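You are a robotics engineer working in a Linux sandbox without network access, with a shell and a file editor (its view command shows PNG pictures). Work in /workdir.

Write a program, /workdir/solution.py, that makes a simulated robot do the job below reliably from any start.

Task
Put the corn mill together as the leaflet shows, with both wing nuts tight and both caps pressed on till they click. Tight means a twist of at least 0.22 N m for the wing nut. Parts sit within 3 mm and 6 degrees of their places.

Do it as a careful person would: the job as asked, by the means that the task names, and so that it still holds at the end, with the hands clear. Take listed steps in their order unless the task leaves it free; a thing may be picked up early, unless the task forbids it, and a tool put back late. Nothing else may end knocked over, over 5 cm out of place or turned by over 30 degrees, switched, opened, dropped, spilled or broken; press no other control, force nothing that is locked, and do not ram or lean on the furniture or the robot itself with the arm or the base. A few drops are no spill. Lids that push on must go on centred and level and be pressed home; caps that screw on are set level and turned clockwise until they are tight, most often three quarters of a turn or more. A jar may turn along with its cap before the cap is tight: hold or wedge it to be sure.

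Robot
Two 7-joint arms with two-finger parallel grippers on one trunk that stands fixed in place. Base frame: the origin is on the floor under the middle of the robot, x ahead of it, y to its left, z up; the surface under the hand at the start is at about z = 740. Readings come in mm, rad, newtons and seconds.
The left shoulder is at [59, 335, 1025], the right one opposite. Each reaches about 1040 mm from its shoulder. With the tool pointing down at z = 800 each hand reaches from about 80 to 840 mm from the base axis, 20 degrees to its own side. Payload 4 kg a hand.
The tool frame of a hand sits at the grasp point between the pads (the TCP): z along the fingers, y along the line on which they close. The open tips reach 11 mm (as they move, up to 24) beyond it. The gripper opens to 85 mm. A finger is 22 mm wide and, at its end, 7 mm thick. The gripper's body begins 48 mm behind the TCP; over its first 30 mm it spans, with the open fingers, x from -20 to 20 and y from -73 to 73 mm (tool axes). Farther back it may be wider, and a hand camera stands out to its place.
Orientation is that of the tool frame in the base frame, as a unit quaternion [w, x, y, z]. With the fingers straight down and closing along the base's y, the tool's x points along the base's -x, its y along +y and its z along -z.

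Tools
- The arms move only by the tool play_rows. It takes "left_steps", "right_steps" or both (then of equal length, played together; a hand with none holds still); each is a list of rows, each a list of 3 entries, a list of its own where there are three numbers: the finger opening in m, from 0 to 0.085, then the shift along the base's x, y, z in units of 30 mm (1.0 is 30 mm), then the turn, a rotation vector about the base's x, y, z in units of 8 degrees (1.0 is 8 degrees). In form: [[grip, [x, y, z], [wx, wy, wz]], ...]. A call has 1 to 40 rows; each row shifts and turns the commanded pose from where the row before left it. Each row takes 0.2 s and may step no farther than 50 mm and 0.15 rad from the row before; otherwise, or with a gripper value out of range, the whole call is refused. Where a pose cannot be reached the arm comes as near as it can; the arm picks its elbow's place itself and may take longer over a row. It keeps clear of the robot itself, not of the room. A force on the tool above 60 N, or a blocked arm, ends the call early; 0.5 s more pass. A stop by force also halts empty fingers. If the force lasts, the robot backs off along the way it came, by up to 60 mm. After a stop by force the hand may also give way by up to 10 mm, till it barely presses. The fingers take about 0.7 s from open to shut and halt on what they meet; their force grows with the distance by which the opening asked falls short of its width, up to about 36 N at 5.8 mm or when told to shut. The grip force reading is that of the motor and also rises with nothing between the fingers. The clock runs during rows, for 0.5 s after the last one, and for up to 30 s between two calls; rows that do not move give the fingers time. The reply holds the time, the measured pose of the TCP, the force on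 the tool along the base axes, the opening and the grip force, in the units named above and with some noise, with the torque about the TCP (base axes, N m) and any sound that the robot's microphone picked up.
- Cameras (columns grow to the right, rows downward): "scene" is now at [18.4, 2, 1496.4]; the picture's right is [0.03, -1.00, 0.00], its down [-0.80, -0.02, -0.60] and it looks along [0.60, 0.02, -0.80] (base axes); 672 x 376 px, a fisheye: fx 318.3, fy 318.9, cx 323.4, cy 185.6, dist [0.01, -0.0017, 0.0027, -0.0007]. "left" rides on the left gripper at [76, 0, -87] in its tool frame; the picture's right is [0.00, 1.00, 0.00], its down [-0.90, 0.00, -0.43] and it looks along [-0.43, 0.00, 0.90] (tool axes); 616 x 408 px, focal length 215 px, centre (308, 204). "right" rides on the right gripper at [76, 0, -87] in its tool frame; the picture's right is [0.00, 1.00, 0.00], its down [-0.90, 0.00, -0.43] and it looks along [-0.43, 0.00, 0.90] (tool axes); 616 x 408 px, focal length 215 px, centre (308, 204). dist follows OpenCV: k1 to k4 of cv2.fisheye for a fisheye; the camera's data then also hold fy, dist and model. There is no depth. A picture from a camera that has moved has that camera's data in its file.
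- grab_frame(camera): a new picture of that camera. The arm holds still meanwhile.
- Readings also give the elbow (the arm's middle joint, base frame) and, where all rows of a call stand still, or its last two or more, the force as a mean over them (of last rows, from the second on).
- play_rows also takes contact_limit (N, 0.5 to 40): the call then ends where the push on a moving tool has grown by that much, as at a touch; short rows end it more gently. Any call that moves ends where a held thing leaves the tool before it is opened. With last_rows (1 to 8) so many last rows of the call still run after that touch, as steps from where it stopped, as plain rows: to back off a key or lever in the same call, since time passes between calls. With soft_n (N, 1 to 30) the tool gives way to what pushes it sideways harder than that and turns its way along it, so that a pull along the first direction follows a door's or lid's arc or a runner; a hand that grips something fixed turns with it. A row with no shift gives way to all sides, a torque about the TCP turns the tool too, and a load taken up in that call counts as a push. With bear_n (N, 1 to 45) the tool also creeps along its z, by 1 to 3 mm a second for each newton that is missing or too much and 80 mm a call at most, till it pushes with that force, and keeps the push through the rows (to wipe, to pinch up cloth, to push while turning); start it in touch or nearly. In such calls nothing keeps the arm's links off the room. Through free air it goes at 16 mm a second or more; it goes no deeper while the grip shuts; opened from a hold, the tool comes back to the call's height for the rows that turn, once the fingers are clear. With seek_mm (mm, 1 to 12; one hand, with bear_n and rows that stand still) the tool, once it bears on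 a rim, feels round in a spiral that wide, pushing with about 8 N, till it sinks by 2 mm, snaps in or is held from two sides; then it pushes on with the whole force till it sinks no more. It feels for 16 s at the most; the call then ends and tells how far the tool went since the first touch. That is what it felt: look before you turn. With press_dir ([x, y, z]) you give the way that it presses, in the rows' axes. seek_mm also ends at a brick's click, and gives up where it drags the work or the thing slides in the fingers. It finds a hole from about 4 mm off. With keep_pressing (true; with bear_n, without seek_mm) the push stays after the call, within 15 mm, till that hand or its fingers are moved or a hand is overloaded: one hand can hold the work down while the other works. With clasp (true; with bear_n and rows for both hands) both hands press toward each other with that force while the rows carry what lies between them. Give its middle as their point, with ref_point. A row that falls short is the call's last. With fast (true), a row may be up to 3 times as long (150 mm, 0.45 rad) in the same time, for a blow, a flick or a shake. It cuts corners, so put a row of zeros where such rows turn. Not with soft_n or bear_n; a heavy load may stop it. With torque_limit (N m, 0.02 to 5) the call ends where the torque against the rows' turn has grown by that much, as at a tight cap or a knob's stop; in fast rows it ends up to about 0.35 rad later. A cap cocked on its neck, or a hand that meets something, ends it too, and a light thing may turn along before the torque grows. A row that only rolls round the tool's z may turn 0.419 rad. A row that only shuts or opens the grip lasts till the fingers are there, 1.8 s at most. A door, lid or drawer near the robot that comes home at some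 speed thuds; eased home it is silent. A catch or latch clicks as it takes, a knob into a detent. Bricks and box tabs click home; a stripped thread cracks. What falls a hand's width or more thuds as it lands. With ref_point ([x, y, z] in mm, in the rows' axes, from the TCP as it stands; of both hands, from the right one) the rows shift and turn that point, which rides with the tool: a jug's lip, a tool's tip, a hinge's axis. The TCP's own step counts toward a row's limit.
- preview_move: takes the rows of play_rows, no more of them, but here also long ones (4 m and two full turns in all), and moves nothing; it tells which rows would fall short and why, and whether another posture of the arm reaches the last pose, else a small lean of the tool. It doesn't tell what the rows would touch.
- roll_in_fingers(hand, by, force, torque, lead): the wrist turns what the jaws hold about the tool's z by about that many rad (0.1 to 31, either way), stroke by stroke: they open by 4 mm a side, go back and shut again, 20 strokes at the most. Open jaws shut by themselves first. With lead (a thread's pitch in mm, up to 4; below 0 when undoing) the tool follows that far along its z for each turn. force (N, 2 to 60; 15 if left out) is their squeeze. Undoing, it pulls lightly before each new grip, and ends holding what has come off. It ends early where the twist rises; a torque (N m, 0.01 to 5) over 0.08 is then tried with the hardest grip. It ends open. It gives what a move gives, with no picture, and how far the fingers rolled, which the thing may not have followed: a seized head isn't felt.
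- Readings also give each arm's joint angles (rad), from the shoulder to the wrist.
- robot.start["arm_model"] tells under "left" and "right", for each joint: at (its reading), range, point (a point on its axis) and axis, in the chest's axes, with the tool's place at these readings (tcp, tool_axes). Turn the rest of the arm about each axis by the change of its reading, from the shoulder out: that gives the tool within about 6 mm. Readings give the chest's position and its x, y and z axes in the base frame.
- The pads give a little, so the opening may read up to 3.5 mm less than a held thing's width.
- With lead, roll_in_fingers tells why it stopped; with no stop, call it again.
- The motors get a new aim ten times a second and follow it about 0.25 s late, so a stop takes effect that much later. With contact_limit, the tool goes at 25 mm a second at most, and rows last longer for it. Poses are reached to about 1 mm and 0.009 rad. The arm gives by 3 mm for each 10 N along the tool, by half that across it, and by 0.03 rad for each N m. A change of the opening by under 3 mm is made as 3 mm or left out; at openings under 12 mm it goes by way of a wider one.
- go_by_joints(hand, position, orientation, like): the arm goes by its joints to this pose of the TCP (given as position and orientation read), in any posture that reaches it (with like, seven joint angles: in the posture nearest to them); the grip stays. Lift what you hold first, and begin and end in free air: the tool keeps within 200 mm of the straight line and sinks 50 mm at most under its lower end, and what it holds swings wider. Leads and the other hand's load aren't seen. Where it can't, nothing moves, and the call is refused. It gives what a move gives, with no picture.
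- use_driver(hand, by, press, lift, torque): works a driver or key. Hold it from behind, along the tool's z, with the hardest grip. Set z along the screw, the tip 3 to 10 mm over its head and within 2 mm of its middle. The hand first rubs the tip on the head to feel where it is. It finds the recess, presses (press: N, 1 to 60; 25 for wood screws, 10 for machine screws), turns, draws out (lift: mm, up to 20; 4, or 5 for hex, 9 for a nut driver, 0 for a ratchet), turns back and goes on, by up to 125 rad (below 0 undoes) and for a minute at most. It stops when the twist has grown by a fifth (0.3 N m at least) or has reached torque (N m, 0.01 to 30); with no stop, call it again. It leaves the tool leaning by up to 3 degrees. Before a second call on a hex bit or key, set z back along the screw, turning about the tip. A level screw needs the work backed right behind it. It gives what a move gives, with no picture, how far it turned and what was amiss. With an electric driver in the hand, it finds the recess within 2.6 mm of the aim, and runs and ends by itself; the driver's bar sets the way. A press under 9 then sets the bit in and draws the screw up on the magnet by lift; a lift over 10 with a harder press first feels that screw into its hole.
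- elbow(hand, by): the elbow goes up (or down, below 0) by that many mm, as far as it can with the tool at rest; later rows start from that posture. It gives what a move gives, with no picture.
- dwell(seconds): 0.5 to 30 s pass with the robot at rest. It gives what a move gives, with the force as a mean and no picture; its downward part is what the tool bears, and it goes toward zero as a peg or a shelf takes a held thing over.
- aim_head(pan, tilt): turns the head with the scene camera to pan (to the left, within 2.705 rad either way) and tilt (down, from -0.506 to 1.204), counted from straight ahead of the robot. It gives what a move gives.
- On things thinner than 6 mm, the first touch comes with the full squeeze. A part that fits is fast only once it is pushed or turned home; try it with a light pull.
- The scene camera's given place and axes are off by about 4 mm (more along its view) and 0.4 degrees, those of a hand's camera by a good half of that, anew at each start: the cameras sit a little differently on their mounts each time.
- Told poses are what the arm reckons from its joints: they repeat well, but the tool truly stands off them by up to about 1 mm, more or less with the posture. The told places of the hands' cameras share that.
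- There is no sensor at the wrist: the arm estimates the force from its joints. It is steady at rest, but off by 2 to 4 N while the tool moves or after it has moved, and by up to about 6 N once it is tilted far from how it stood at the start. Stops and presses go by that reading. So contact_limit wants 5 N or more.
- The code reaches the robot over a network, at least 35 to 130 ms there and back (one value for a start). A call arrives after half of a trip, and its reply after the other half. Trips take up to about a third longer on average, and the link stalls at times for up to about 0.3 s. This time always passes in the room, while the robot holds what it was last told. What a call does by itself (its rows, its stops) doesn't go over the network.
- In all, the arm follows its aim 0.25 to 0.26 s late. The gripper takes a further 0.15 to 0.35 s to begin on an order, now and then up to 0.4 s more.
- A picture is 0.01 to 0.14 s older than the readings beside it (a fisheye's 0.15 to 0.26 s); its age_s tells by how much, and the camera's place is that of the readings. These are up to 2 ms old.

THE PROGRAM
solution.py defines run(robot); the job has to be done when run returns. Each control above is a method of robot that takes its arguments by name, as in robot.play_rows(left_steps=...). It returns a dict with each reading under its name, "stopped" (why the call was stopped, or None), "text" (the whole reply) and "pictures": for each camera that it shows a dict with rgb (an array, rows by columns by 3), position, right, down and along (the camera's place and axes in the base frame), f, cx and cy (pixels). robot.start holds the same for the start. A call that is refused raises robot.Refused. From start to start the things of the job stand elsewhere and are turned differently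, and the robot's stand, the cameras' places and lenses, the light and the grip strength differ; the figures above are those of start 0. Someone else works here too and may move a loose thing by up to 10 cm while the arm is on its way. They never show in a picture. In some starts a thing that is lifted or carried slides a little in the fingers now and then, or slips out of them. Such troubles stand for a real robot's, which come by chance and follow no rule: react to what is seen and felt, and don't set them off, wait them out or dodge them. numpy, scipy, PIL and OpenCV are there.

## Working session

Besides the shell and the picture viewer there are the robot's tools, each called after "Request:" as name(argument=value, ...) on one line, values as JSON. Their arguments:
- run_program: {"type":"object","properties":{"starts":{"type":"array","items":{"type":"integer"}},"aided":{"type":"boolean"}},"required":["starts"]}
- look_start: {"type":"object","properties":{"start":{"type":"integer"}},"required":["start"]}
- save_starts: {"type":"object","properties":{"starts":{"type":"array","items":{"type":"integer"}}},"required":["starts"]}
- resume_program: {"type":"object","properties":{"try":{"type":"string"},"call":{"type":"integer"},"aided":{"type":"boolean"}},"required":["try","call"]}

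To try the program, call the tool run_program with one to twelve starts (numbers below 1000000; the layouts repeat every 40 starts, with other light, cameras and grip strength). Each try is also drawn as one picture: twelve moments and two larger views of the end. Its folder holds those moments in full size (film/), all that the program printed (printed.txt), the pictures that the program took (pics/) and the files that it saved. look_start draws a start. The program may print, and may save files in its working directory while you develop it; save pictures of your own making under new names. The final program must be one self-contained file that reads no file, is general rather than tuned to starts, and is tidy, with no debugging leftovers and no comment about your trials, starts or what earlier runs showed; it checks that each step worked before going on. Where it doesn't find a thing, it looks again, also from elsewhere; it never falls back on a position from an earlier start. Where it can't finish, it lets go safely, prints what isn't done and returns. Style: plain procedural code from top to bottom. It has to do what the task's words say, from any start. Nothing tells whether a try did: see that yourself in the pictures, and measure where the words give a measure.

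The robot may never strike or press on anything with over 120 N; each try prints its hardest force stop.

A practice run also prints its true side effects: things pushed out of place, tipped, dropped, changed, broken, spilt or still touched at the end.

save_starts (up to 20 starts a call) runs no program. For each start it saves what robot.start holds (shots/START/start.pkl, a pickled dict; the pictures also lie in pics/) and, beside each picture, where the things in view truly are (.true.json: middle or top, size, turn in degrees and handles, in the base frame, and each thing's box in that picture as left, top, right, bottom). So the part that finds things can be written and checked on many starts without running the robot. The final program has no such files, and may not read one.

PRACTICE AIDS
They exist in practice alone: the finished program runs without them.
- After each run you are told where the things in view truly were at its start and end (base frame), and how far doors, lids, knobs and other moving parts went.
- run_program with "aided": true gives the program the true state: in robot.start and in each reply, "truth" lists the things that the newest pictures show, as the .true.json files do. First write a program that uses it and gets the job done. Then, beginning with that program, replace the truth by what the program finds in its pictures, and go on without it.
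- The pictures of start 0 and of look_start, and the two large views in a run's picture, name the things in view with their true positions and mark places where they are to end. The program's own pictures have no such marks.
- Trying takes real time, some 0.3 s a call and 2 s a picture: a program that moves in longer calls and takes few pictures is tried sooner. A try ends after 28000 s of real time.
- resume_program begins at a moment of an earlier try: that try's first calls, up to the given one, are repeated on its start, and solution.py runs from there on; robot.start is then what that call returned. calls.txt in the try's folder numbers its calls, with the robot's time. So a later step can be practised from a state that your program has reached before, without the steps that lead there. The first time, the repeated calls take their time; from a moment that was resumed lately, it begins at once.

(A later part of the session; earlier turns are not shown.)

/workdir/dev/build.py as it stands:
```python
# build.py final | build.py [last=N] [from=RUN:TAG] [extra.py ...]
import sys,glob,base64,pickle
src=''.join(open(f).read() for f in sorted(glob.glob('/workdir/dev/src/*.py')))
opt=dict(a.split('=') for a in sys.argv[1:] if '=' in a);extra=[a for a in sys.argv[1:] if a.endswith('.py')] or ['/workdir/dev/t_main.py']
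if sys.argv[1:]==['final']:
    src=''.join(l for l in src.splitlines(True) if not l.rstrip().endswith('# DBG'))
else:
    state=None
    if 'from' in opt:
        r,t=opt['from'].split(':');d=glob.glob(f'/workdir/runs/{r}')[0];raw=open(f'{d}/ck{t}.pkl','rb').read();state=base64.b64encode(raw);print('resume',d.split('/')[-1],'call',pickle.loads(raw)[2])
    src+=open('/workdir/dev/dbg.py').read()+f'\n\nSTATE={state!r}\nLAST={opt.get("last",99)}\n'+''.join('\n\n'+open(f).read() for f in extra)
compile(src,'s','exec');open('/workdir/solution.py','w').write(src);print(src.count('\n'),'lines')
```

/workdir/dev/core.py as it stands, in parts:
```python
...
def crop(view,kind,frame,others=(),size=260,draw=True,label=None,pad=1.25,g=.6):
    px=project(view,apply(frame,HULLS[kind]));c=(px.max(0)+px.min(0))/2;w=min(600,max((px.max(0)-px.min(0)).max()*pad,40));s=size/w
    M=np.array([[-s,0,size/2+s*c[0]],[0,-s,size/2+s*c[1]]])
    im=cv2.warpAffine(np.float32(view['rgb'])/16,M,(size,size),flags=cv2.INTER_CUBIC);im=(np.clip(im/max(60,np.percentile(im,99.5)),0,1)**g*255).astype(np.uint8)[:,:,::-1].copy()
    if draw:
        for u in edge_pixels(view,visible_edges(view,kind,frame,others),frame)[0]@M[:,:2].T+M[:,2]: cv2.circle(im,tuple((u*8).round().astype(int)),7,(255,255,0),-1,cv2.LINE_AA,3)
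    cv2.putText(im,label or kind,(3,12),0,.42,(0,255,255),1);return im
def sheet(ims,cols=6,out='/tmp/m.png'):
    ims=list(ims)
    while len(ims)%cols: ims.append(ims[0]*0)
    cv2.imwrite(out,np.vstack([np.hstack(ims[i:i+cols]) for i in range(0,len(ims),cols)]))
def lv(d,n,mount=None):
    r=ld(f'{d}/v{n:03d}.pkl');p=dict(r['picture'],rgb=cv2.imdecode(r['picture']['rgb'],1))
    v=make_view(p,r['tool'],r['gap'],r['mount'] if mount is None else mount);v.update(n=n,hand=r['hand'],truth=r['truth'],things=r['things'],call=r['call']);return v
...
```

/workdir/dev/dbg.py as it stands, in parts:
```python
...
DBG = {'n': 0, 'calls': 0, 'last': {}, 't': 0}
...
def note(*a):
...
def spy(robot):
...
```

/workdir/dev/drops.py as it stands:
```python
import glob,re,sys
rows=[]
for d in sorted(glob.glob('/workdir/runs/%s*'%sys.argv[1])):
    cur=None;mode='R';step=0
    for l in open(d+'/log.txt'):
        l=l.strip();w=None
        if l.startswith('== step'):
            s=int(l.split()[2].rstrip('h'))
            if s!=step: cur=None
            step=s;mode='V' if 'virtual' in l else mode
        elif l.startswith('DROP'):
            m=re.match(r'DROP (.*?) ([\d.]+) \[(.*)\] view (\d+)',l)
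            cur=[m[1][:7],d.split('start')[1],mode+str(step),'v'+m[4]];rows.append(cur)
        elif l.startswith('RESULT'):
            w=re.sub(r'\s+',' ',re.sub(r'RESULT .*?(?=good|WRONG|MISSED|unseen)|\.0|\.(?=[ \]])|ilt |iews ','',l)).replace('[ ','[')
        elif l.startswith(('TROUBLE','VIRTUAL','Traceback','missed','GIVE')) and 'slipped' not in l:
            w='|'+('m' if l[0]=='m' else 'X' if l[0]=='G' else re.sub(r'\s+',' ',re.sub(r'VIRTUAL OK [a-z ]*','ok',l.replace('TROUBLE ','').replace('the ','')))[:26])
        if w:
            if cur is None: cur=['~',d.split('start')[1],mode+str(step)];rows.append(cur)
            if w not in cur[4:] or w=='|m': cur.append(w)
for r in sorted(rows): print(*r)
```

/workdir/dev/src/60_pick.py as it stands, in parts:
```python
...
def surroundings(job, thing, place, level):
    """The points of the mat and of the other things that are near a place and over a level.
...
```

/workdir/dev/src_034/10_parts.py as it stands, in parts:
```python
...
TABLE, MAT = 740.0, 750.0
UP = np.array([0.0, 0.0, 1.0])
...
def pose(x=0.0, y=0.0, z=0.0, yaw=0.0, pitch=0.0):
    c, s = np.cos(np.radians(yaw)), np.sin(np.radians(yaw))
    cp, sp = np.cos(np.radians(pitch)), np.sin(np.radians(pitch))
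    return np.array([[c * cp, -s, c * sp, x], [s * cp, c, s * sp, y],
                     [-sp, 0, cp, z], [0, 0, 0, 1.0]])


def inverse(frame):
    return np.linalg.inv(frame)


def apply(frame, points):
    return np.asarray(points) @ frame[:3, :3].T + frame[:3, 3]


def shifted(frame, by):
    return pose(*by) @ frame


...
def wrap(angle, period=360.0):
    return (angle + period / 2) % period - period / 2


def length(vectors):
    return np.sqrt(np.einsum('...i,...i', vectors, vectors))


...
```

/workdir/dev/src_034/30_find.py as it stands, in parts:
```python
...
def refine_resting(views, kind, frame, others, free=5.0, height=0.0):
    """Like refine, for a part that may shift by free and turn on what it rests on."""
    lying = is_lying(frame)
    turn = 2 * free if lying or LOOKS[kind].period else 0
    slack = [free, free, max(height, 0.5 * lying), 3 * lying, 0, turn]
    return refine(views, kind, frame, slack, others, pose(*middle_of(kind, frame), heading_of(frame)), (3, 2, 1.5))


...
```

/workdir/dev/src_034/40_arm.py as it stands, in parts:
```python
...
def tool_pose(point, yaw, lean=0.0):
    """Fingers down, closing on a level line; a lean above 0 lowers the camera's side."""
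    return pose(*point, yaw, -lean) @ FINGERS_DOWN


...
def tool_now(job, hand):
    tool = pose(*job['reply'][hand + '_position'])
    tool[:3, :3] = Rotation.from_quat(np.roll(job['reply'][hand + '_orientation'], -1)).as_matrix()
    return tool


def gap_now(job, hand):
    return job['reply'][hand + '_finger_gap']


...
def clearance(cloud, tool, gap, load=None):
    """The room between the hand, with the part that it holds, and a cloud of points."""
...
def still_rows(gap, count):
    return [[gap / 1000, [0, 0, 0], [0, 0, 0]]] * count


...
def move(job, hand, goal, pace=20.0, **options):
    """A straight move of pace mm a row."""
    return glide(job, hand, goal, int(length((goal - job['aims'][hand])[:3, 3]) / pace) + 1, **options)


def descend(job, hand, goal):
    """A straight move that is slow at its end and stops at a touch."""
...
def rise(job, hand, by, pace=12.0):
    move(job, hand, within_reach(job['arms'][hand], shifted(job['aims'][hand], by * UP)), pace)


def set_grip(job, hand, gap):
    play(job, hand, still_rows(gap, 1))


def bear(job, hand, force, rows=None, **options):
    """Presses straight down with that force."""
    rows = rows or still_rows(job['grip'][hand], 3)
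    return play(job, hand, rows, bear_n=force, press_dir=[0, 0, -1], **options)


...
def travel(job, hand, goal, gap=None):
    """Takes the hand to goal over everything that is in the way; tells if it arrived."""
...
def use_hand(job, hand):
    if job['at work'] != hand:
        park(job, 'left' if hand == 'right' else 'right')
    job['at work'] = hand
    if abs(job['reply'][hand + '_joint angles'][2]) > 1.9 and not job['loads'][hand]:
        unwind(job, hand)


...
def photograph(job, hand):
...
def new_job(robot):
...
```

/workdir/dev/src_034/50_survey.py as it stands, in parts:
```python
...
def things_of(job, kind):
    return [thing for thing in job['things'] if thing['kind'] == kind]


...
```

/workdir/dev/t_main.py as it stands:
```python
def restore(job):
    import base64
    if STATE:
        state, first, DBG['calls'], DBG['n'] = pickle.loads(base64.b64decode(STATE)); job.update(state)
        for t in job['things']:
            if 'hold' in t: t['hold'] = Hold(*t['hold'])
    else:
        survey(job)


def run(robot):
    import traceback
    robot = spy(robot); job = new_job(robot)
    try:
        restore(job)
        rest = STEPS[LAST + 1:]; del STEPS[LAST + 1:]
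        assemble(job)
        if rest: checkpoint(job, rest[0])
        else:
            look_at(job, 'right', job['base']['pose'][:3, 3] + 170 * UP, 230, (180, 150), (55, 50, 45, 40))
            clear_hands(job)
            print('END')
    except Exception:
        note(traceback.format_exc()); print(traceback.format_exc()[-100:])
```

Request:
run_program(starts=[81,83,84,88,90,92,94,95,97,98], aided=true)

```text
start 81: the program ran to its end; ended at 1506 s after 779 calls; force stops 0; side effects: none; picture: runs/035_start81/film.png
truly, at the start (base frame, mm): corn mill base middle [504.0, 5.0, 832.0], turned -96.0 degrees; masa pan middle [535.0, 395.0, 768.0], turned 77.0 degrees; furrowed bed stone middle [559.0, 210.0, 769.0], turned -60.0 degrees; bronze bush middle [403.0, 100.0, 760.0], turned -96.0 degrees; bronze bush middle [398.0, 51.0, 760.0], turned -96.0 degrees; steel spindle middle [536.0, -170.0, 822.0], turned -96.0 degrees; runner stone middle [366.0, 332.0, 769.0], turned 81.0 degrees; feed worm middle [392.0, -4.0, 765.0], turned -96.0 degrees; corn hopper middle [404.0, 206.0, 780.0], turned -96.0 degrees; spacer tube middle [530.0, -229.0, 811.0], turned -96.0 degrees; spacer tube middle [525.0, -284.0, 811.0], turned -96.0 degrees; bridge bar middle [333.0, 2.0, 762.0], turned -96.0 degrees; washer middle [314.0, -177.0, 758.0], turned -96.0 degrees; washer middle [309.0, -227.0, 758.0], turned -96.0 degrees; crank arm middle [448.0, -244.0, 788.0], turned -96.0 degrees; wooden crank grip middle [321.0, -336.0, 772.0], turned 177.0 degrees
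truly, at the end (base frame, mm): corn mill base middle [504.0, 4.0, 832.0], turned -96.0 degrees; masa pan middle [505.0, 4.0, 784.0], turned 79.0 degrees; furrowed bed stone middle [504.0, 5.0, 793.0], turned -2.0 degrees; bronze bush middle [503.0, 4.0, 896.0], turned -95.0 degrees; runner stone middle [503.0, 5.0, 817.0], turned 175.0 degrees; feed worm middle [503.0, 5.0, 852.0], turned -110.0 degrees; corn hopper middle [503.0, 6.0, 852.0], turned -128.0 degrees; spacer tube middle [514.0, 102.0, 827.0], turned -82.0 degrees; spacer tube middle [494.0, -93.0, 827.0], turned -97.0 degrees; bridge bar middle [503.0, 5.0, 893.0], turned -96.0 degrees; crank arm middle [501.0, -15.0, 947.0], turned -95.0 degrees; wooden crank grip middle [495.0, -87.0, 950.0], turned -168.0 degrees; wing nut middle [514.0, 102.0, 909.0], turned -64.0 degrees; wing nut middle [494.0, -93.0, 909.0], turned 162.0 degrees; black spindle cap middle [503.0, 3.0, 940.0], turned -174.0 degrees; blue grip cap middle [495.0, -89.0, 980.0], turned 8.0 degrees
END True

start 83: the program ran to its end; ended at 2193 s after 979 calls; force stops 0; side effects: none; picture: runs/035_start83/film.png
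truly, at the start (base frame, mm): corn mill base middle [642.0, 62.0, 832.0], turned -89.0 degrees; masa pan middle [718.0, 418.0, 768.0], turned 76.0 degrees; furrowed bed stone middle [677.0, 260.0, 769.0], turned -89.0 degrees; bronze bush middle [541.0, 155.0, 760.0], turned -40.0 degrees; bronze bush middle [532.0, 95.0, 760.0], turned -89.0 degrees; steel spindle middle [695.0, -107.0, 822.0], turned -89.0 degrees; runner stone middle [459.0, 429.0, 769.0], turned 77.0 degrees; feed worm middle [533.0, 40.0, 765.0], turned -89.0 degrees; corn hopper middle [481.0, 284.0, 780.0], turned -94.0 degrees; spacer tube middle [696.0, -167.0, 811.0], turned -89.0 degrees; spacer tube middle [697.0, -222.0, 811.0], turned -89.0 degrees; bridge bar middle [473.0, 39.0, 762.0], turned -89.0 degrees; washer middle [476.0, -141.0, 758.0], turned -89.0 degrees; washer middle [476.0, -191.0, 758.0], turned -89.0 degrees; crank arm middle [616.0, -191.0, 788.0], turned -89.0 degrees; wooden crank grip middle [563.0, -307.0, 772.0], turned 81.0 degrees
truly, at the end (base frame, mm): corn mill base middle [643.0, 62.0, 832.0], turned -89.0 degrees; masa pan middle [642.0, 61.0, 784.0], turned 75.0 degrees; furrowed bed stone middle [643.0, 62.0, 793.0], turned -86.0 degrees; bronze bush middle [643.0, 61.0, 896.0], turned -74.0 degrees; runner stone middle [642.0, 62.0, 817.0], turned -178.0 degrees; feed worm middle [642.0, 62.0, 853.0], turned -154.0 degrees; corn hopper middle [642.0, 62.0, 852.0], turned -126.0 degrees; spacer tube middle [642.0, 160.0, 827.0], turned -103.0 degrees; spacer tube middle [644.0, -36.0, 827.0], turned -89.0 degrees; bridge bar middle [643.0, 61.0, 893.0], turned -89.0 degrees; crank arm middle [644.0, 42.0, 947.0], turned -87.0 degrees; wooden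 crank grip middle [648.0, -29.0, 952.0], turned 39.0 degrees; wing nut middle [644.0, -36.0, 909.0], turned -109.0 degrees; wing nut middle [641.0, 160.0, 909.0], turned -156.0 degrees; black spindle cap middle [643.0, 60.0, 941.0], turned 154.0 degrees; blue grip cap middle [648.0, -30.0, 983.0], turned 73.0 degrees
END True

start 84: the program ran to its end; ended at 4026 s after 1950 calls; force stops 0; side effects: none; picture: runs/035_start84/film.png
truly, at the start (base frame, mm): corn mill base middle [463.0, 149.0, 832.0], turned -87.0 degrees; masa pan middle [477.0, 553.0, 768.0], turned -90.0 degrees; furrowed bed stone middle [467.0, 337.0, 769.0], turned 88.0 degrees; bronze bush middle [349.0, 228.0, 760.0], turned -87.0 degrees; bronze bush middle [351.0, 178.0, 760.0], turned -87.0 degrees; steel spindle middle [522.0, -18.0, 822.0], turned -87.0 degrees; runner stone middle [247.0, 471.0, 769.0], turned -169.0 degrees; feed worm middle [354.0, 123.0, 765.0], turned -87.0 degrees; corn hopper middle [291.0, 331.0, 780.0], turned 60.0 degrees; spacer tube middle [525.0, -78.0, 811.0], turned -87.0 degrees; spacer tube middle [528.0, -133.0, 811.0], turned -87.0 degrees; bridge bar middle [294.0, 120.0, 762.0], turned -87.0 degrees; washer middle [303.0, -60.0, 758.0], turned -87.0 degrees; washer middle [306.0, -109.0, 758.0], turned -87.0 degrees; crank arm middle [446.0, -105.0, 788.0], turned -87.0 degrees; wooden crank grip middle [591.0, -180.0, 762.0], turned -48.0 degrees
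truly, at the end (base frame, mm): corn mill base middle [464.0, 149.0, 832.0], turned -87.0 degrees; masa pan middle [464.0, 148.0, 784.0], turned -120.0 degrees; furrowed bed stone middle [463.0, 149.0, 793.0], turned 1.0 degrees; runner stone middle [464.0, 150.0, 817.0], turned -176.0 degrees; feed worm middle [463.0, 150.0, 852.0], turned -71.0 degrees; corn hopper middle [464.0, 149.0, 852.0], turned 57.0 degrees; spacer tube middle [459.0, 247.0, 827.0], turned -74.0 degrees; spacer tube middle [469.0, 51.0, 827.0], turned -11.0 degrees; bridge bar middle [464.0, 150.0, 893.0], turned -87.0 degrees; washer middle [304.0, -17.0, 751.0], turned 35.0 degrees; washer middle [307.0, -109.0, 758.0], turned -87.0 degrees; crank arm middle [368.0, 398.0, 788.0], turned -15.0 degrees; wooden crank grip middle [591.0, -180.0, 762.0], turned -48.0 degrees; wing nut middle [524.0, -238.0, 760.0], turned 8.0 degrees; wing nut middle [316.0, 281.0, 760.0], turned 91.0 degrees; black spindle cap middle [272.0, -105.0, 758.0], turned 123.0 degrees
END False

start 88: the program ran to its end; ended at 1736 s after 806 calls; force stops 0; side effects: none; picture: runs/035_start88/film.png
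truly, at the start (base frame, mm): corn mill base middle [604.0, 162.0, 832.0], turned 102.0 degrees; masa pan middle [558.0, 575.0, 768.0], turned -117.0 degrees; furrowed bed stone middle [572.0, 384.0, 769.0], turned -119.0 degrees; bronze bush middle [448.0, 238.0, 760.0], turned -87.0 degrees; bronze bush middle [451.0, 188.0, 760.0], turned -87.0 degrees; steel spindle middle [621.0, -8.0, 822.0], turned -87.0 degrees; runner stone middle [389.0, 481.0, 769.0], turned -87.0 degrees; feed worm middle [453.0, 113.0, 765.0], turned -113.0 degrees; corn hopper middle [359.0, 346.0, 780.0], turned -5.0 degrees; spacer tube middle [624.0, -68.0, 811.0], turned -87.0 degrees; spacer tube middle [627.0, -123.0, 811.0], turned -87.0 degrees; bridge bar middle [393.0, 130.0, 762.0], turned -87.0 degrees; washer middle [403.0, -49.0, 758.0], turned -87.0 degrees; washer middle [405.0, -99.0, 758.0], turned -87.0 degrees; crank arm middle [477.0, -253.0, 788.0], turned 94.0 degrees; wooden crank grip middle [561.0, -195.0, 772.0], turned 5.0 degrees
truly, at the end (base frame, mm): corn mill base middle [604.0, 162.0, 832.0], turned 102.0 degrees; masa pan middle [605.0, 163.0, 784.0], turned -112.0 degrees; furrowed bed stone middle [604.0, 162.0, 793.0], turned -75.0 degrees; bronze bush middle [604.0, 161.0, 896.0], turned -93.0 degrees; runner stone middle [604.0, 162.0, 817.0], turned 14.0 degrees; feed worm middle [604.0, 162.0, 852.0], turned -123.0 degrees; corn hopper middle [604.0, 161.0, 852.0], turned -158.0 degrees; spacer tube middle [584.0, 257.0, 827.0], turned 160.0 degrees; spacer tube middle [625.0, 67.0, 827.0], turned -80.0 degrees; bridge bar middle [605.0, 162.0, 893.0], turned -78.0 degrees; crank arm middle [608.0, 143.0, 947.0], turned -78.0 degrees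; wooden crank grip middle [624.0, 72.0, 952.0], turned 90.0 degrees; wing nut middle [584.0, 258.0, 909.0], turned -167.0 degrees; wing nut middle [625.0, 66.0, 909.0], turned -73.0 degrees; black spindle cap middle [604.0, 160.0, 941.0], turned -168.0 degrees; blue grip cap middle [624.0, 72.0, 983.0], turned 67.0 degrees
END True

start 90: the program ran to its end; ended at 1821 s after 766 calls; force stops 0; side effects: none; picture: runs/035_start90/film.png
truly, at the start (base frame, mm): corn mill base middle [572.0, 56.0, 832.0], turned -97.0 degrees; masa pan middle [696.0, 452.0, 768.0], turned -57.0 degrees; furrowed bed stone middle [595.0, 262.0, 769.0], turned 71.0 degrees; bronze bush middle [472.0, 154.0, 760.0], turned -97.0 degrees; bronze bush middle [467.0, 104.0, 760.0], turned -97.0 degrees; steel spindle middle [602.0, -118.0, 822.0], turned -97.0 degrees; runner stone middle [502.0, 424.0, 769.0], turned 1.0 degrees; feed worm middle [460.0, 49.0, 765.0], turned -97.0 degrees; corn hopper middle [451.0, 254.0, 780.0], turned 89.0 degrees; spacer tube middle [595.0, -178.0, 811.0], turned -97.0 degrees; spacer tube middle [589.0, -232.0, 811.0], turned -97.0 degrees; bridge bar middle [401.0, 56.0, 762.0], turned -97.0 degrees; washer middle [380.0, -123.0, 758.0], turned -97.0 degrees; washer middle [374.0, -172.0, 758.0], turned -97.0 degrees; crank arm middle [513.0, -191.0, 788.0], turned -97.0 degrees; wooden crank grip middle [437.0, -286.0, 772.0], turned -143.0 degrees
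truly, at the end (base frame, mm): corn mill base middle [572.0, 56.0, 832.0], turned -97.0 degrees; masa pan middle [573.0, 56.0, 784.0], turned -54.0 degrees; furrowed bed stone middle [572.0, 56.0, 793.0], turned 87.0 degrees; runner stone middle [572.0, 56.0, 817.0], turned -97.0 degrees; feed worm middle [572.0, 56.0, 853.0], turned -97.0 degrees; corn hopper middle [572.0, 56.0, 852.0], turned 86.0 degrees; spacer tube middle [583.0, 154.0, 827.0], turned -98.0 degrees; spacer tube middle [560.0, -40.0, 827.0], turned -98.0 degrees; bridge bar middle [571.0, 57.0, 893.0], turned 83.0 degrees; crank arm middle [513.0, -191.0, 788.0], turned -97.0 degrees; wooden crank grip middle [430.0, 214.0, 772.0], turned 7.0 degrees; black spindle cap middle [356.0, -344.0, 758.0], turned 76.0 degrees; blue grip cap middle [376.0, -280.0, 758.0], turned 15.0 degrees; cream drying board middle [512.0, 63.0, 753.0], turned -97.0 degrees; corn mill leaflet middle [834.0, 28.0, 873.0], turned -90.0 degrees
END False

start 92: the program ran to its end; ended at 2117 s after 1013 calls; force stops 0; side effects: none; picture: runs/035_start92/film.png
truly, at the start (base frame, mm): corn mill base middle [499.0, -9.0, 832.0], turned -92.0 degrees; masa pan middle [543.0, 362.0, 768.0], turned -31.0 degrees; furrowed bed stone middle [529.0, 182.0, 769.0], turned -9.0 degrees; bronze bush middle [392.0, 79.0, 760.0], turned -92.0 degrees; bronze bush middle [390.0, 29.0, 760.0], turned -92.0 degrees; steel spindle middle [544.0, -181.0, 822.0], turned -92.0 degrees; runner stone middle [366.0, 412.0, 769.0], turned -106.0 degrees; feed worm middle [385.0, -42.0, 765.0], turned -72.0 degrees; corn hopper middle [385.0, 184.0, 780.0], turned -92.0 degrees; spacer tube middle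 [542.0, -241.0, 811.0], turned -92.0 degrees; spacer tube middle [540.0, -296.0, 811.0], turned -92.0 degrees; bridge bar middle [329.0, -24.0, 762.0], turned -92.0 degrees; washer middle [323.0, -204.0, 758.0], turned -92.0 degrees; washer middle [321.0, -254.0, 758.0], turned -92.0 degrees; crank arm middle [455.0, -276.0, 788.0], turned -104.0 degrees; wooden crank grip middle [405.0, -389.0, 772.0], turned -105.0 degrees
truly, at the end (base frame, mm): corn mill base middle [500.0, -9.0, 832.0], turned -92.0 degrees; masa pan middle [499.0, -10.0, 784.0], turned -51.0 degrees; furrowed bed stone middle [499.0, -9.0, 793.0], turned 1.0 degrees; bronze bush middle [499.0, -9.0, 810.0], turned -72.0 degrees; bronze bush middle [500.0, -10.0, 896.0], turned -91.0 degrees; steel spindle middle [499.0, -9.0, 870.0], turned -92.0 degrees; runner stone middle [499.0, -9.0, 817.0], turned 177.0 degrees; feed worm middle [499.0, -9.0, 853.0], turned 114.0 degrees; corn hopper middle [499.0, -8.0, 852.0], turned -94.0 degrees; spacer tube middle [503.0, 89.0, 827.0], turned -79.0 degrees; spacer tube middle [496.0, -107.0, 827.0], turned -94.0 degrees; bridge bar middle [500.0, -10.0, 893.0], turned -92.0 degrees; washer middle [496.0, -107.0, 899.0], turned -49.0 degrees; crank arm middle [499.0, -28.0, 947.0], turned -92.0 degrees; wooden crank grip middle [497.0, -100.0, 952.0], turned -62.0 degrees; wing nut middle [503.0, 89.0, 909.0], turned 140.0 degrees
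END True

start 94: the program ran to its end; ended at 2987 s after 1158 calls; force stops 0; side effects: none; picture: runs/035_start94/film.png
truly, at the start (base frame, mm): corn mill base middle [667.0, 54.0, 832.0], turned -96.0 degrees; masa pan middle [713.0, 461.0, 768.0], turned -112.0 degrees; furrowed bed stone middle [726.0, 246.0, 769.0], turned -96.0 degrees; bronze bush middle [567.0, 151.0, 760.0], turned -96.0 degrees; bronze bush middle [562.0, 101.0, 760.0], turned -96.0 degrees; steel spindle middle [699.0, -120.0, 822.0], turned -96.0 degrees; runner stone middle [534.0, 432.0, 769.0], turned 22.0 degrees; feed worm middle [556.0, 46.0, 765.0], turned -96.0 degrees; corn hopper middle [533.0, 263.0, 780.0], turned -4.0 degrees; spacer tube middle [692.0, -180.0, 811.0], turned -96.0 degrees; spacer tube middle [686.0, -235.0, 811.0], turned -96.0 degrees; bridge bar middle [496.0, 53.0, 762.0], turned -96.0 degrees; washer middle [477.0, -126.0, 758.0], turned -96.0 degrees; washer middle [471.0, -176.0, 758.0], turned -96.0 degrees; crank arm middle [610.0, -194.0, 788.0], turned -96.0 degrees; wooden crank grip middle [576.0, -309.0, 772.0], turned 100.0 degrees
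truly, at the end (base frame, mm): corn mill base middle [667.0, 54.0, 832.0], turned -96.0 degrees; masa pan middle [667.0, 53.0, 784.0], turned -111.0 degrees; furrowed bed stone middle [668.0, 53.0, 793.0], turned -96.0 degrees; runner stone middle [667.0, 53.0, 817.0], turned 87.0 degrees; feed worm middle [668.0, 53.0, 852.0], turned -55.0 degrees; corn hopper middle [667.0, 53.0, 852.0], turned -13.0 degrees; spacer tube middle [678.0, 152.0, 827.0], turned -96.0 degrees; spacer tube middle [656.0, -43.0, 827.0], turned -98.0 degrees; bridge bar middle [667.0, 55.0, 893.0], turned -97.0 degrees; crank arm middle [523.0, -169.0, 762.0], turned 65.0 degrees; wooden crank grip middle [576.0, -309.0, 772.0], turned 100.0 degrees; wing nut middle [657.0, -43.0, 909.0], turned -44.0 degrees; black spindle cap middle [449.0, -1.0, 758.0], turned -20.0 degrees; cream drying board middle [608.0, 61.0, 753.0], turned -96.0 degrees
END False

start 95: the program ran to its end; ended at 2160 s after 950 calls; force stops 0; side effects: none; picture: runs/035_start95/film.png
truly, at the start (base frame, mm): corn mill base middle [518.0, 102.0, 832.0], turned -85.0 degrees; masa pan middle [544.0, 478.0, 768.0], turned -127.0 degrees; furrowed bed stone middle [538.0, 301.0, 769.0], turned -85.0 degrees; bronze bush middle [401.0, 176.0, 760.0], turned -85.0 degrees; bronze bush middle [405.0, 127.0, 760.0], turned -85.0 degrees; steel spindle middle [583.0, -63.0, 822.0], turned -85.0 degrees; runner stone middle [316.0, 493.0, 769.0], turned -22.0 degrees; feed worm middle [410.0, 72.0, 765.0], turned -85.0 degrees; corn hopper middle [382.0, 280.0, 780.0], turned -85.0 degrees; spacer tube middle [588.0, -123.0, 811.0], turned -85.0 degrees; spacer tube middle [593.0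, -178.0, 811.0], turned -85.0 degrees; bridge bar middle [350.0, 67.0, 762.0], turned -85.0 degrees; washer middle [366.0, -113.0, 758.0], turned -85.0 degrees; washer middle [371.0, -163.0, 758.0], turned -85.0 degrees; crank arm middle [510.0, -153.0, 788.0], turned -85.0 degrees; wooden crank grip middle [577.0, -223.0, 772.0], turned 143.0 degrees
truly, at the end (base frame, mm): corn mill base middle [506.0, 105.0, 832.0], turned -86.0 degrees; masa pan middle [506.0, 104.0, 784.0], turned 162.0 degrees; furrowed bed stone middle [506.0, 105.0, 793.0], turned -83.0 degrees; runner stone middle [505.0, 104.0, 817.0], turned -178.0 degrees; corn hopper middle [505.0, 104.0, 852.0], turned -79.0 degrees; spacer tube middle [500.0, 203.0, 827.0], turned -86.0 degrees; bridge bar middle [505.0, 105.0, 893.0], turned -86.0 degrees; washer middle [427.0, 114.0, 751.0], turned 87.0 degrees; washer middle [375.0, -157.0, 751.0], turned -62.0 degrees; crank arm middle [492.0, -150.0, 788.0], turned -86.0 degrees; wooden crank grip middle [380.0, 311.0, 772.0], turned 48.0 degrees; wing nut middle [366.0, 228.0, 760.0], turned 105.0 degrees; wing nut middle [462.0, -298.0, 760.0], turned 165.0 degrees; black spindle cap middle [291.0, 77.0, 758.0], turned -11.0 degrees; blue grip cap middle [338.0, -302.0, 758.0], turned 145.0 degrees; cream drying board middle [446.0, 101.0, 753.0], turned -86.0 degrees
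END False

start 97: the program ran to its end; ended at 2792 s after 1168 calls; force stops 0; side effects: none; picture: runs/035_start97/film.png
truly, at the start (base frame, mm): corn mill base middle [509.0, 40.0, 832.0], turned -95.0 degrees; masa pan middle [598.0, 428.0, 768.0], turned 54.0 degrees; furrowed bed stone middle [563.0, 233.0, 769.0], turned -95.0 degrees; bronze bush middle [428.0, 153.0, 760.0], turned 11.0 degrees; bronze bush middle [402.0, 85.0, 760.0], turned -95.0 degrees; steel spindle middle [544.0, -133.0, 822.0], turned -95.0 degrees; runner stone middle [393.0, 439.0, 769.0], turned -75.0 degrees; feed worm middle [397.0, 30.0, 765.0], turned -95.0 degrees; corn hopper middle [331.0, 258.0, 780.0], turned 151.0 degrees; spacer tube middle [539.0, -193.0, 811.0], turned -95.0 degrees; spacer tube middle [534.0, -248.0, 811.0], turned -95.0 degrees; bridge bar middle [338.0, 35.0, 762.0], turned -95.0 degrees; washer middle [322.0, -144.0, 758.0], turned -95.0 degrees; washer middle [318.0, -194.0, 758.0], turned -95.0 degrees; crank arm middle [457.0, -209.0, 788.0], turned -95.0 degrees; wooden crank grip middle [548.0, -339.0, 772.0], turned -48.0 degrees
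truly, at the end (base frame, mm): corn mill base middle [509.0, 41.0, 832.0], turned -95.0 degrees; masa pan middle [509.0, 40.0, 784.0], turned 54.0 degrees; furrowed bed stone middle [509.0, 41.0, 793.0], turned -92.0 degrees; bronze bush middle [509.0, 41.0, 810.0], turned -22.0 degrees; bronze bush middle [509.0, 41.0, 896.0], turned -80.0 degrees; runner stone middle [509.0, 41.0, 817.0], turned 175.0 degrees; feed worm middle [508.0, 41.0, 853.0], turned -126.0 degrees; corn hopper middle [509.0, 41.0, 852.0], turned 144.0 degrees; spacer tube middle [517.0, 139.0, 827.0], turned -80.0 degrees; spacer tube middle [500.0, -57.0, 827.0], turned -95.0 degrees; bridge bar middle [509.0, 41.0, 893.0], turned -95.0 degrees; washer middle [501.0, -57.0, 899.0], turned -80.0 degrees; crank arm middle [506.0, 23.0, 947.0], turned -95.0 degrees; wooden crank grip middle [500.0, -49.0, 953.0], turned -72.0 degrees; wing nut middle [517.0, 138.0, 909.0], turned -101.0 degrees; wing nut middle [500.0, -57.0, 909.0], turned 43.0 degrees
END True

start 98: the program ran to its end; ended at 1761 s after 833 calls; force stops 0; side effects: none; picture: runs/035_start98/film.png
truly, at the start (base frame, mm): corn mill base middle [579.0, 61.0, 832.0], turned -87.0 degrees; masa pan middle [620.0, 465.0, 768.0], turned 64.0 degrees; furrowed bed stone middle [607.0, 259.0, 769.0], turned -87.0 degrees; bronze bush middle [465.0, 140.0, 760.0], turned -87.0 degrees; bronze bush middle [529.0, 233.0, 760.0], turned -9.0 degrees; steel spindle middle [637.0, -107.0, 822.0], turned -87.0 degrees; runner stone middle [407.0, 418.0, 769.0], turned 100.0 degrees; feed worm middle [489.0, 43.0, 765.0], turned -87.0 degrees; corn hopper middle [385.0, 250.0, 780.0], turned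 85.0 degrees; spacer tube middle [640.0, -167.0, 811.0], turned -87.0 degrees; spacer tube middle [642.0, -222.0, 811.0], turned -87.0 degrees; bridge bar middle [410.0, 33.0, 762.0], turned -87.0 degrees; washer middle [418.0, -147.0, 758.0], turned -87.0 degrees; washer middle [421.0, -197.0, 758.0], turned -87.0 degrees; crank arm middle [567.0, -177.0, 788.0], turned -113.0 degrees; wooden crank grip middle [687.0, -293.0, 772.0], turned -114.0 degrees
truly, at the end (base frame, mm): corn mill base middle [579.0, 61.0, 832.0], turned -87.0 degrees; masa pan middle [580.0, 61.0, 784.0], turned 68.0 degrees; furrowed bed stone middle [579.0, 61.0, 793.0], turned -85.0 degrees; bronze bush middle [580.0, 61.0, 896.0], turned -73.0 degrees; steel spindle middle [580.0, 61.0, 870.0], turned -86.0 degrees; runner stone middle [580.0, 61.0, 817.0], turned 3.0 degrees; corn hopper middle [580.0, 60.0, 852.0], turned 78.0 degrees; spacer tube middle [584.0, -37.0, 827.0], turned -99.0 degrees; spacer tube middle [574.0, 159.0, 827.0], turned -134.0 degrees; bridge bar middle [579.0, 60.0, 893.0], turned 92.0 degrees; wing nut middle [584.0, -37.0, 909.0], turned 150.0 degrees; wing nut middle [574.0, 159.0, 909.0], turned -122.0 degrees; blue grip cap middle [521.0, -86.0, 757.0], turned 120.0 degrees; cream drying board middle [519.0, 58.0, 753.0], turned -87.0 degrees; corn mill leaflet middle [856.0, 15.0, 873.0], turned -85.0 degrees
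END False
```

```bash
cd /workdir/dev; python3 drops.py 035 | cut -c1-190 | grep -v -E "^~|crank.* t0 v6( \|ok.*)?$"; grep -H "GIVE UP" /workdir/runs/035*/log.txt | cut -d/ -f4- | tr '\n' ' '; W=150 ./st 035_start81 17 30 | grep -E "lower|home|measured (grip|crank)";  W=150 ./st 035_start81 18 60 | grep -E "lower|home|heard"
```

```text
black c 83 R16 v205 good [-1 1 192] t0 v51
black c 92 R16 v244 unseen ([229 -98 8] 0) v6
blue ca 81 R18 v188 unseen ([283 70 6] 0) v6
blue ca 88 R18 v203 unseen ([81 -34 21] 9) v6 |no hand can bring blue cap unseen ([81 -34 22] 7) v6
blue ca 94 V18 v311 unseen False v31 |blue cap is not to be foun
blue ca 98 R18 v198 unseen ([145 -65 6] 0) v6 |blue cap could not be pick |X
bridge 88 R9 v93 good [-1 -0 143] t0 v5
bush 84 R10 v101 good [-34 -111 10] t0 v6
bush 92 R2 v42 good [-0 -0 60] t0 v21
crank 84 V15 v499 good [35 -165 12] t90 v12 |ok([ 0.2 -0.7 0.5] 0)
crank 94 R15 v271 MISSED [240 -117 12] t90 v35 |crank is not to be found 3 |X
grip 90 V17 v226 good [201 -111 12] t90 v6 |ok([ 0. 0.3 -0. ] 180)
grip 92 R17 v262 good [398 -47 12] t90 v6
grip 95 V17 v312 good [88 80 12] t89 v6 |ok([ 0.9 1.3 -0.7] 180)
pan 92 R0 v19 good [-291 28 32] t12 v6
spindle 90 R3 v47 WRONG [-94 -97 6] t91 v12
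spindle 97 R3 v37 good [0 1 120] t0 v9
tube 84 R8 v72 good [99 1 77] t0 v15
tube 88 R7 v68 good [282 -81 18] t82 v6
tube 94 R7 v99 good [-98 -1 77] t0 v6
tube 94 R8 v110 good [97 -1 77] t0 v6
washer 83 R12 v110 good [97 0 149] t0 v9
washer 84 R11 v119 good [171 -150 1] t180 v6 good [167 -149 1] t180 v6 good [162 -151 1] t180 v6 good [156 -147 1] t180 v6 good [158 -149 1] t180 v6 good [163 -152 1] t180 v23 good [162 -149
washer 88 R12 v121 good [215 -250 8] t0 v6
washer 90 R11 v148 good [-98 -0 149] t0 v6
washer 90 R12 v159 good [98 0 149] t0 v6
washer 92 R11 v139 good [-83 -8 149] t0 v6
washer 94 R12 v156 good [203 -170 8] t0 v6
washer 95 R11 v93 WRONG [-14 -78 1] t180 v31 good [242 -188 8] t0 v26 WRONG [-20 -89 1] t180 v56 good [339 -136 10] t0 v6 |no hand can bring washer t good [244 -185 8] t0 v12 |X
washer 98 R12 v107 good [202 -170 8] t0 v6
wing nu 83 R13 v123 unseen ([378 -182 10] 0) v6
wing nu 83 R14 v161 good [348 122 -1] t90 v6
wing nu 84 V13 v485 unseen ([395 -93 10] 0) v6 |okNone
wing nu 92 R13 v177 good [363 -139 10] t0 v6
wing nu 94 R14 v209 good [191 12 9] t90 v6 |m good [-93 -157 7] t125 v6 good [-181 -119 10] t0 v6
wing nu 97 R13 v148 WRONG [-81 2 161] t37 v54 |no hand can bring wing nut good [-81 2 161] t37 v30 |m unseen ([-141 -24 8] 93) v6
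wing nu 97 R14 v277 unseen ([206 -1 10] 0) v6
worm 83 R5 v54 good [-1 1 102] t0 v9
worm 90 R5 v94 good [2 1 103] t1 v6
worm 92 R5 v83 good [105 -100 11] t90 v6
worm 94 R5 v66 good [74 -136 11] t90 v6
worm 97 R5 v60 good [116 -131 11] t90 v9
035_start84/log.txt:GIVE UP 11 035_start90/log.txt:GIVE UP 14 035_start94/log.txt:GIVE UP 15 035_start95/log.txt:GIVE UP 11 035_start98/log.txt:GIVE UP 18    measured crank 176 [-0.47 0.59 -0.21] <-0.6 -0.3 160.0 yaw 0.5> 0.54
   measured crank 181 [-0.24 -0.12 0.05] <-0.4 -0.7 160.0 yaw 0.5> 0.36
   lower 182 -> 178 [-0.07 -2.6 ]
   measured crank 183 [-0.14 -1.16 -0.37] <0.4 -0.7 160.1 yaw 0.3 tilt 0.5> 0.26
   measured grip 183 [-0.16 -0.27 -0. ] <90.8 -0.3 181.6 yaw 0.3 tilt 0.5> 0.63
   home 183 0.5094
    #726 1418 r  [ 530.3 -252.5 982. ] yaw 166.6 F [-1.1 -1.5 0.4] Tz -0.01 gap 28.9 | heard: thud
   lower 226 -> 225.6 [ 0.73 -0.97]
   home 204 1.072
    #773 1497 r bear=20 [ 496.9 -89.2 1009.3] yaw 157.7 F [-1.8 -7.3 19.2] Tz 0.1 gap 0 | heard: snap
```

```bash
cd /workdir/dev; W=130 ./st 035_start84 11 400 | grep -v -E "askew|on guide" | sed -n 13,34p; ./st 035_start84 11 2000 | grep -E "plan washer|nip" | awk '{print ($1=="plan"? "\n"$4" "$6" "$7 : sprintf("%.1f/%.1f/%s", $3,$4,$NF))}' | tr '\n' ' ' | cut -c1-900; echo; W=150 ./st 035_start90 14 100 | grep -E "TROUB|plan|lower|sought|roll" | head -14; W=120 ./st 035_start98 18 100 | grep -v -E "askew|#" | sed -n 16,24p
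```

```text
      closer [124, 125, 126] 1.132 <321.4 -29.4 750.0> 1.132 <321.4 -29.4 750.0 yaw 0.0 tilt 0.0>
RESULT washer good [ 171. -150. 1.] tilt 180 views 6
   plan washer 7.656 (left 16 182.9 0 0 36) <458.7 246.9 898.5 yaw -12.2>
   plan washer 7.576 (left 16 257.9 -12 -1.1 36) <303.2 -59.9 757.0 yaw 105.0>
    #373 860.9 l like=[-1.0039999999999998, 0.20260058193562172, 0.0, 1.445, 0.157, 1.492, 1.534] posi=[240.2, 695.7, 1100.3] orie
   sight washer [127] 0.47 [0.27] <321.5 -28.9 750.0> [0.13 0.48 0. ]
   sight washer [127, 128] 0.93 [0.27 0.81] <321.7 -28.9 750.0> [0.25 0. 0. ]
    #380 873.9 l bear=9 keep=True [322.5 -26.4 774.5] yaw -101.8 F [-0.4 2.9 9.6] Tz 0.03 gap 36.3 | 
    #381 876.5 l bear=9 keep=True [322.4 -27.4 775.5] yaw -102.0 F [-2.1 -0.1 8.2] Tz -0.03 gap 18.3 | 
    #382 878.7 l bear=9 keep=True [321.8 -27.1 775.9] yaw -102.0 F [-3. 1.1 9.8] Tz -0.09 gap 14 | 
   nip 129 -0.409 0.8886 <322.1 -27.8 750.0> 0.1
    #388 887.4 l bear=9 keep=True [322.4 -25.5 774.4] yaw -102.1 F [-1.6 1.3 9.7] Tz -0.02 gap 36.7 | 
    #389 889.7 l bear=9 keep=True [320.6 -26.3 775.7] yaw -102.2 F [-3.6 1.5 9.3] Tz 0.11 gap 17.2 | 
    #390 891.7 l bear=9 keep=True [322.2 -26.4 775.7] yaw -102.4 F [-0.7 1.5 8.6] Tz 0.09 gap 14 | 
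   nip 130 -0.2675 0.7484 <322.2 -27.2 750.0> 0
    #396 901 l bear=9 keep=True [322.4 -25. 774.4] yaw -101.8 F [-0.6 0.8 7.9] Tz -0.02 gap 36.3 | 
    #397 903.6 l bear=9 keep=True [322.3 -26.1 775.6] yaw -101.8 F [-0.6 0.9 8.7] Tz -0.05 gap 18.3 | 
    #398 905.6 l bear=9 keep=True [321.6 -25.8 775.6] yaw -101.9 F [-1.6 1.1 9.7] Tz -0.01 gap 14.4 | 
   nip 131 -0.2863 0.8994 <322.4 -26.4 750.0> 0.1
    #404 914.7 l bear=9 keep=True [323.3 -24.9 774.5] yaw -101.9 F [0.5 1.2 7.7] Tz 0.05 gap 36.3 | 
    #405 917.5 l bear=9 keep=True [324.7 -25.4 775.6] yaw -102.2 F [ 0.2 -0.4 9.9] Tz -0.02 gap 16.4 | 
    #406 919.4 l bear=9 keep=True [325.2 -25.6 775.7] yaw -102.2 F [1.6 0.5 8.2] Tz -0.06 gap 13.7 | 
 (right 2.891 -10  (left 182.9 0  (left 182.9 0  (left 257.9 -12 -0.4/0.9/0.1 -0.3/0.7/0 -0.3/0.9/0.1 -0.3/1.0/0  (left 182.9 0  (left 212.9 -12 0.1/0.8/0 0.2/0.7/0  (left 182.9 0  (right 347.9 -12 0.2/1.1/0.1 0.3/1.2/0.1 0.2/1.0/0.1 0.3/1.1/0.1  (left 182.9 0  (left 122.9 13 -0.1/1.1/0 -0.0/1.1/0 -0.1/1.1/0 -0.0/1.1/0.2  (left 182.9 0  (left 77.89 13 0.0/1.0/0 0.0/1.0/0.1 0.0/1.0/0.1 0.0/1.0/0  (left 182.9 0  (left 32.89 13 0.0/1.0/0 0.0/1.1/0.1 0.0/1.0/0.1 0.0/1.0/0.1  (left 182.9 0  (right 167.9 13 -0.0/1.2/0.1 -0.0/1.2/0 -0.0/1.1/0.1 -0.0/1.1/0  (left 182.9 0  (right 302.9 13 -0.2/1.1/0 -0.3/1.1/0 -0.3/1.2/0.1 -0.3/1.2/0.1  (left 182.9 0  (right 257.9 13 0.1/1.3/0 0.0/1.3/0 0.2/1.2/0 0.2/1.3/0.1  (left 182.9 0  (left 212.9 -12  (left 182.9 0  (left 212.9 -12 0.1/0.9/0.1 0.1/0.7/0  (left 182.9 0  (right 347.9 -12 0.2/1.3/0.1 0.2/1.0/0 0.2/1.2/0.1 0.2/1.2/0  (left 182.9 0  (left 122.9 

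   plan wing nut inf None None
   plan wing nut inf None None
   plan wing nut inf None None
   plan wing nut inf None None
   plan wing nut 14.69 (right 37 90 20 0 57) <444.7 212.0 753.5 yaw 90.0 tilt 25.0>
   plan wing nut inf None None
   plan wing nut inf None None
   plan wing nut inf None None
   plan wing nut inf None None
   plan wing nut 24.6 (right 37 90 20 -1.6 57) <444.7 212.0 753.5 yaw 90.0 tilt 25.0>
   plan wing nut inf None None
   plan wing nut inf None None
   plan wing nut inf None None
   plan wing nut inf None None
      closer [205, 206, 207] 0.8701 <521.5 -86.8 750.0> 0.8701 <521.5 -86.8 750.0 yaw 0.0 tilt 0.0>
RESULT blue cap unseen ([145. -65. 6.] 0) views 6
   plan blue cap 4.511 (left 14.4 47.77 10 0 34.4) <586.2 -28.5 976.0 yaw -27.6>
   sight blue cap [208] 0.77 [0.56] <521.0 -86.3 750.0> [-0.54 0.49 0. ]
   sight blue cap [208, 209] 0.92 [0.85 0.64] <525.7 -83.7 757.2 yaw -59.5 tilt 90.2> [4.69 2.62 7.2 ]
   plan blue cap 4.949 (left 14.4 90 30 0 34.4) <419.3 53.1 750.0 yaw 165.0>
   sight blue cap [210] 1.21 [0.88] <514.9 -90.3 757.1 yaw 121.0 tilt 89.0> [-10.83 -6.66 -0.13]
   plan blue cap inf None None
   plan blue cap inf None None
```

```bash
cd /workdir/dev; cat > t_x.py <<'E'
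def run(robot):
    robot = spy(robot); job = new_job(robot); restore(job)
    thing = [t for t in things_of(job, 'washer') if t['pose'] is None][0]
    hand = 'right'; use_hand(job, hand)
    home = place = np.array(HOME); R = collections.defaultdict(str)
    def true(near): return min((t for t in DBG['last']['truth'] if t['name'] == 'washer'), key=lambda t: length(np.array(t['centre']) - near), default=None)
    for name, (start, lean, off, acts) in [*TESTS.items()] * REPEAT:
        if not travel(job, hand, tool_pose(place + 55 * UP, YAW, -15), start): print('no way'); break
        v = photograph(job, hand); t = true(place)
        if not t or length(np.array(t['centre']) - home) > 60 or t['centre'][2] > 753: print('gone', t); break
        place = refine_resting([v], 'washer', pose(*t['centre'][:2], MAT), [], 1.0)[:3, 3]
        tool = tool_pose([*place[:2], MAT - 1], YAW, lean) @ pose(x=-11 * np.sign(lean), z=-24)
        tool = shifted(tool, apply(pose(yaw=YAW), [off * np.sign(lean), 0, 0]))
        if clearance(surroundings(job, thing, place, MAT + 1), tool, 22) < 1: print('skip'); break
        move(job, hand, shifted(tool, 10 * UP)); descend(job, hand, tool); out = []
        for a, *b in acts:
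            if a == 'bear': bear(job, hand, b[0], still_rows(b[1], 6), keep_pressing=True)
            if a == 'rise': rise(job, hand, b[0], b[1])
            if a == 'grip': set_grip(job, hand, b[0])
            out += [gap_now(job, hand), tool_now(job, hand)[2, 3] - tool[2, 3] - 1, job['reply'][hand + '_force'][2], job['reply'][hand + '_gripper_force']]
        n = photograph(job, hand)['n']
        rise(job, hand, 12, 3); move(job, hand, shifted(job['aims'][hand], (home - place)), 6); rise(job, hand, 50, 30)
        v = photograph(job, hand); t = true(home + 30 * UP)
        if not t: break
        note('TEST', name, *np.array(out).round(1), '|', gap_now(job, hand), n, t['centre'][2] > 780, t['tilt'])
        R[name] += '.' if t['centre'][2] < 780 else 'Y' if abs(wrap(t['tilt'], 180)) < 10 else 'y'
        if t['centre'][2] > 780:
            tool = shifted(tool, home - place)
            move(job, hand, shifted(tool, 10 * UP)); descend(job, hand, shifted(tool, 2 * UP)); set_grip(job, hand, 30); rise(job, hand, 20)
        place = np.array([*t['centre'][:2], MAT])
    print(dict(R))
HOME, YAW, REPEAT = [321, -29, MAT], 180, 4
TESTS = {'A': (24, -12, -2.5, [('bear', 8, 24), ('bear', 8, 18.2), ('bear', 8, 14.5)]),
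         'B': (21, -12, -2.5, [('grip', 14.3)]),
         'B13': (21, -12, -2.5, [('grip', 13)]),
         'C': (21, -12, -2.5, [('grip', 17.6), ('bear', 8, 17.6), ('bear', 8, 14.3)]),
         'D': (21, -12, -2.5, [('grip', 16.5), ('bear', 12, 16.5), ('bear', 12, 13.2)]),
         'E': (21, -12, -2.5, [('grip', 17.6), ('bear', 10, 17.6), ('bear', 10, 14.3), ('rise', 5, 0.3)]),
         'F': (21, -12, -1, [('grip', 17.6), ('bear', 20, 17.6), ('bear', 20, 13.8), ('rise', 8, 0.4)]),
         'G': (21, -35, -0.5, [('grip', 17.6), ('bear', 10, 17.6), ('bear', 10, 14.3), ('rise', 5, 0.3)])}
E
python3 build.py from=035_start84:11_2 t_main.py t_x.py
```

```text
resume 035_start84 call 354
2799 lines
```

Request:
resume_program(try="035_start84", call=354, aided=true)

```text
start 84: the program ran to its end; ended at 915 s after 86 calls; force stops 0; side effects: none; picture: runs/036_start84/film.png
truly, at the start (base frame, mm): corn mill base middle [463.0, 149.0, 832.0], turned -87.0 degrees; masa pan middle [477.0, 553.0, 768.0], turned -90.0 degrees; furrowed bed stone middle [467.0, 337.0, 769.0], turned 88.0 degrees; bronze bush middle [349.0, 228.0, 760.0], turned -87.0 degrees; bronze bush middle [351.0, 178.0, 760.0], turned -87.0 degrees; steel spindle middle [522.0, -18.0, 822.0], turned -87.0 degrees; runner stone middle [247.0, 471.0, 769.0], turned -169.0 degrees; feed worm middle [354.0, 123.0, 765.0], turned -87.0 degrees; corn hopper middle [291.0, 331.0, 780.0], turned 60.0 degrees; spacer tube middle [525.0, -78.0, 811.0], turned -87.0 degrees; spacer tube middle [528.0, -133.0, 811.0], turned -87.0 degrees; bridge bar middle [294.0, 120.0, 762.0], turned -87.0 degrees; washer middle [303.0, -60.0, 758.0], turned -87.0 degrees; washer middle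 [306.0, -109.0, 758.0], turned -87.0 degrees; crank arm middle [446.0, -105.0, 788.0], turned -87.0 degrees; wooden crank grip middle [591.0, -180.0, 762.0], turned -48.0 degrees
truly, at the end (base frame, mm): corn mill base middle [463.0, 149.0, 832.0], turned -87.0 degrees; masa pan middle [463.0, 148.0, 784.0], turned -120.0 degrees; furrowed bed stone middle [463.0, 149.0, 793.0], turned 1.0 degrees; bronze bush middle [463.0, 150.0, 810.0], turned -68.0 degrees; bronze bush middle [463.0, 149.0, 896.0], turned -90.0 degrees; steel spindle middle [463.0, 150.0, 870.0], turned -86.0 degrees; runner stone middle [463.0, 149.0, 817.0], turned -176.0 degrees; feed worm middle [463.0, 150.0, 852.0], turned -71.0 degrees; corn hopper middle [463.0, 149.0, 852.0], turned 59.0 degrees; spacer tube middle [458.0, 247.0, 827.0], turned -74.0 degrees; spacer tube middle [469.0, 51.0, 827.0], turned -11.0 degrees; bridge bar middle [463.0, 150.0, 893.0], turned -87.0 degrees; washer middle [396.0, -33.0, 757.0], turned 175.0 degrees; washer middle [306.0, -109.0, 758.0], turned -87.0 degrees; crank arm middle [446.0, -105.0, 788.0], turned -87.0 degrees; wooden crank grip middle [591.0, -180.0, 762.0], turned -48.0 degrees
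gone {'name': 'washer', 'centre': [396.0, -33.0, 757.0], 'size': [16.0, 16.0, 2.0], 'yaw': 175.0, 'tilt': 90, 'foot_top_z': [747.0, 768.0]}
{'A': '.', 'B': '.', 'B13': '.', 'C': '.', 'D': '.', 'E': '.', 'F': '.'}
```

```bash
cd /workdir/dev; grep TEST /workdir/runs/036*/log.txt | cut -c6- | sort -s -k1,1 | awk '{c[$1]++} c[$1]<3'
```

```text
A 24.2 -0.3 7.7 0 17.9 -0.1 9 0.9 14.4 0 8.2 4 | 13.3 122 False 180
B 14.4 0.2 5 1.1 | 14 125 False 180
B13 11.7 0.6 4.7 0.7 | 14 128 False 180
C 17.2 -0.2 3.7 0.2 17.2 -0.2 8.1 0.1 14 0.1 7.6 3.9 | 12.5 131 False 180
D 16.4 0.1 5.4 0.1 16.8 0.1 12.3 0.4 13.7 0.6 12.3 5.5 | 11.7 134 False 180
E 17.6 -0.3 3.3 0.4 17.6 -0.3 9.8 0.5 14.8 -0.2 8.9 0.9 14.4 2.3 0.9 0 | 14.4 137 False 180
F 17.2 0 4.4 0 17.6 -0.1 20.1 1.4 23.8 -0.7 20.2 1.1 14.8 -0.2 1 6.9 | 12.5 140 False 90
```

```bash
cd /workdir/dev; cat > t17.py <<'E'
from core import *
ims=[]
for n in (122,125,128,131,134,137):
    v=lv('/workdir/runs/036_start84',n);t=min((t for t in v['truth'] if t['name']=='washer'),key=lambda t:length(t['centre']-v['tool'][:3,3]))
    f=refine_resting([v],'washer',pose(*t['centre'][:2],MAT),[],1.0);print(n,t['centre'],t['foot_top_z'],(inverse(v['tool'])@f)[:3,3])
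    ims.append(crop(v,'washer',f,pad=2.2,size=190,draw=False,label=str(n)))
sheet(ims,6)
E
python3 t17.py
```

```text
122 [322.0, -28.0, 751.0] [750.0, 752.0] [-8.19 -0.79 24.63]
125 [322.0, -28.0, 751.0] [750.0, 752.0] [-8.98 -0.68 24.67]
128 [322.0, -28.0, 751.0] [750.0, 752.0] [-7.69 -0.53 25.35]
131 [323.0, -28.0, 751.0] [750.0, 752.0] [-8.66 -0.22 24.65]
134 [323.0, -28.0, 751.0] [750.0, 752.0] [-8.58 -0.36 25.16]
137 [323.0, -29.0, 751.0] [750.0, 752.0] [-8.97 -0.19 26.82]
```

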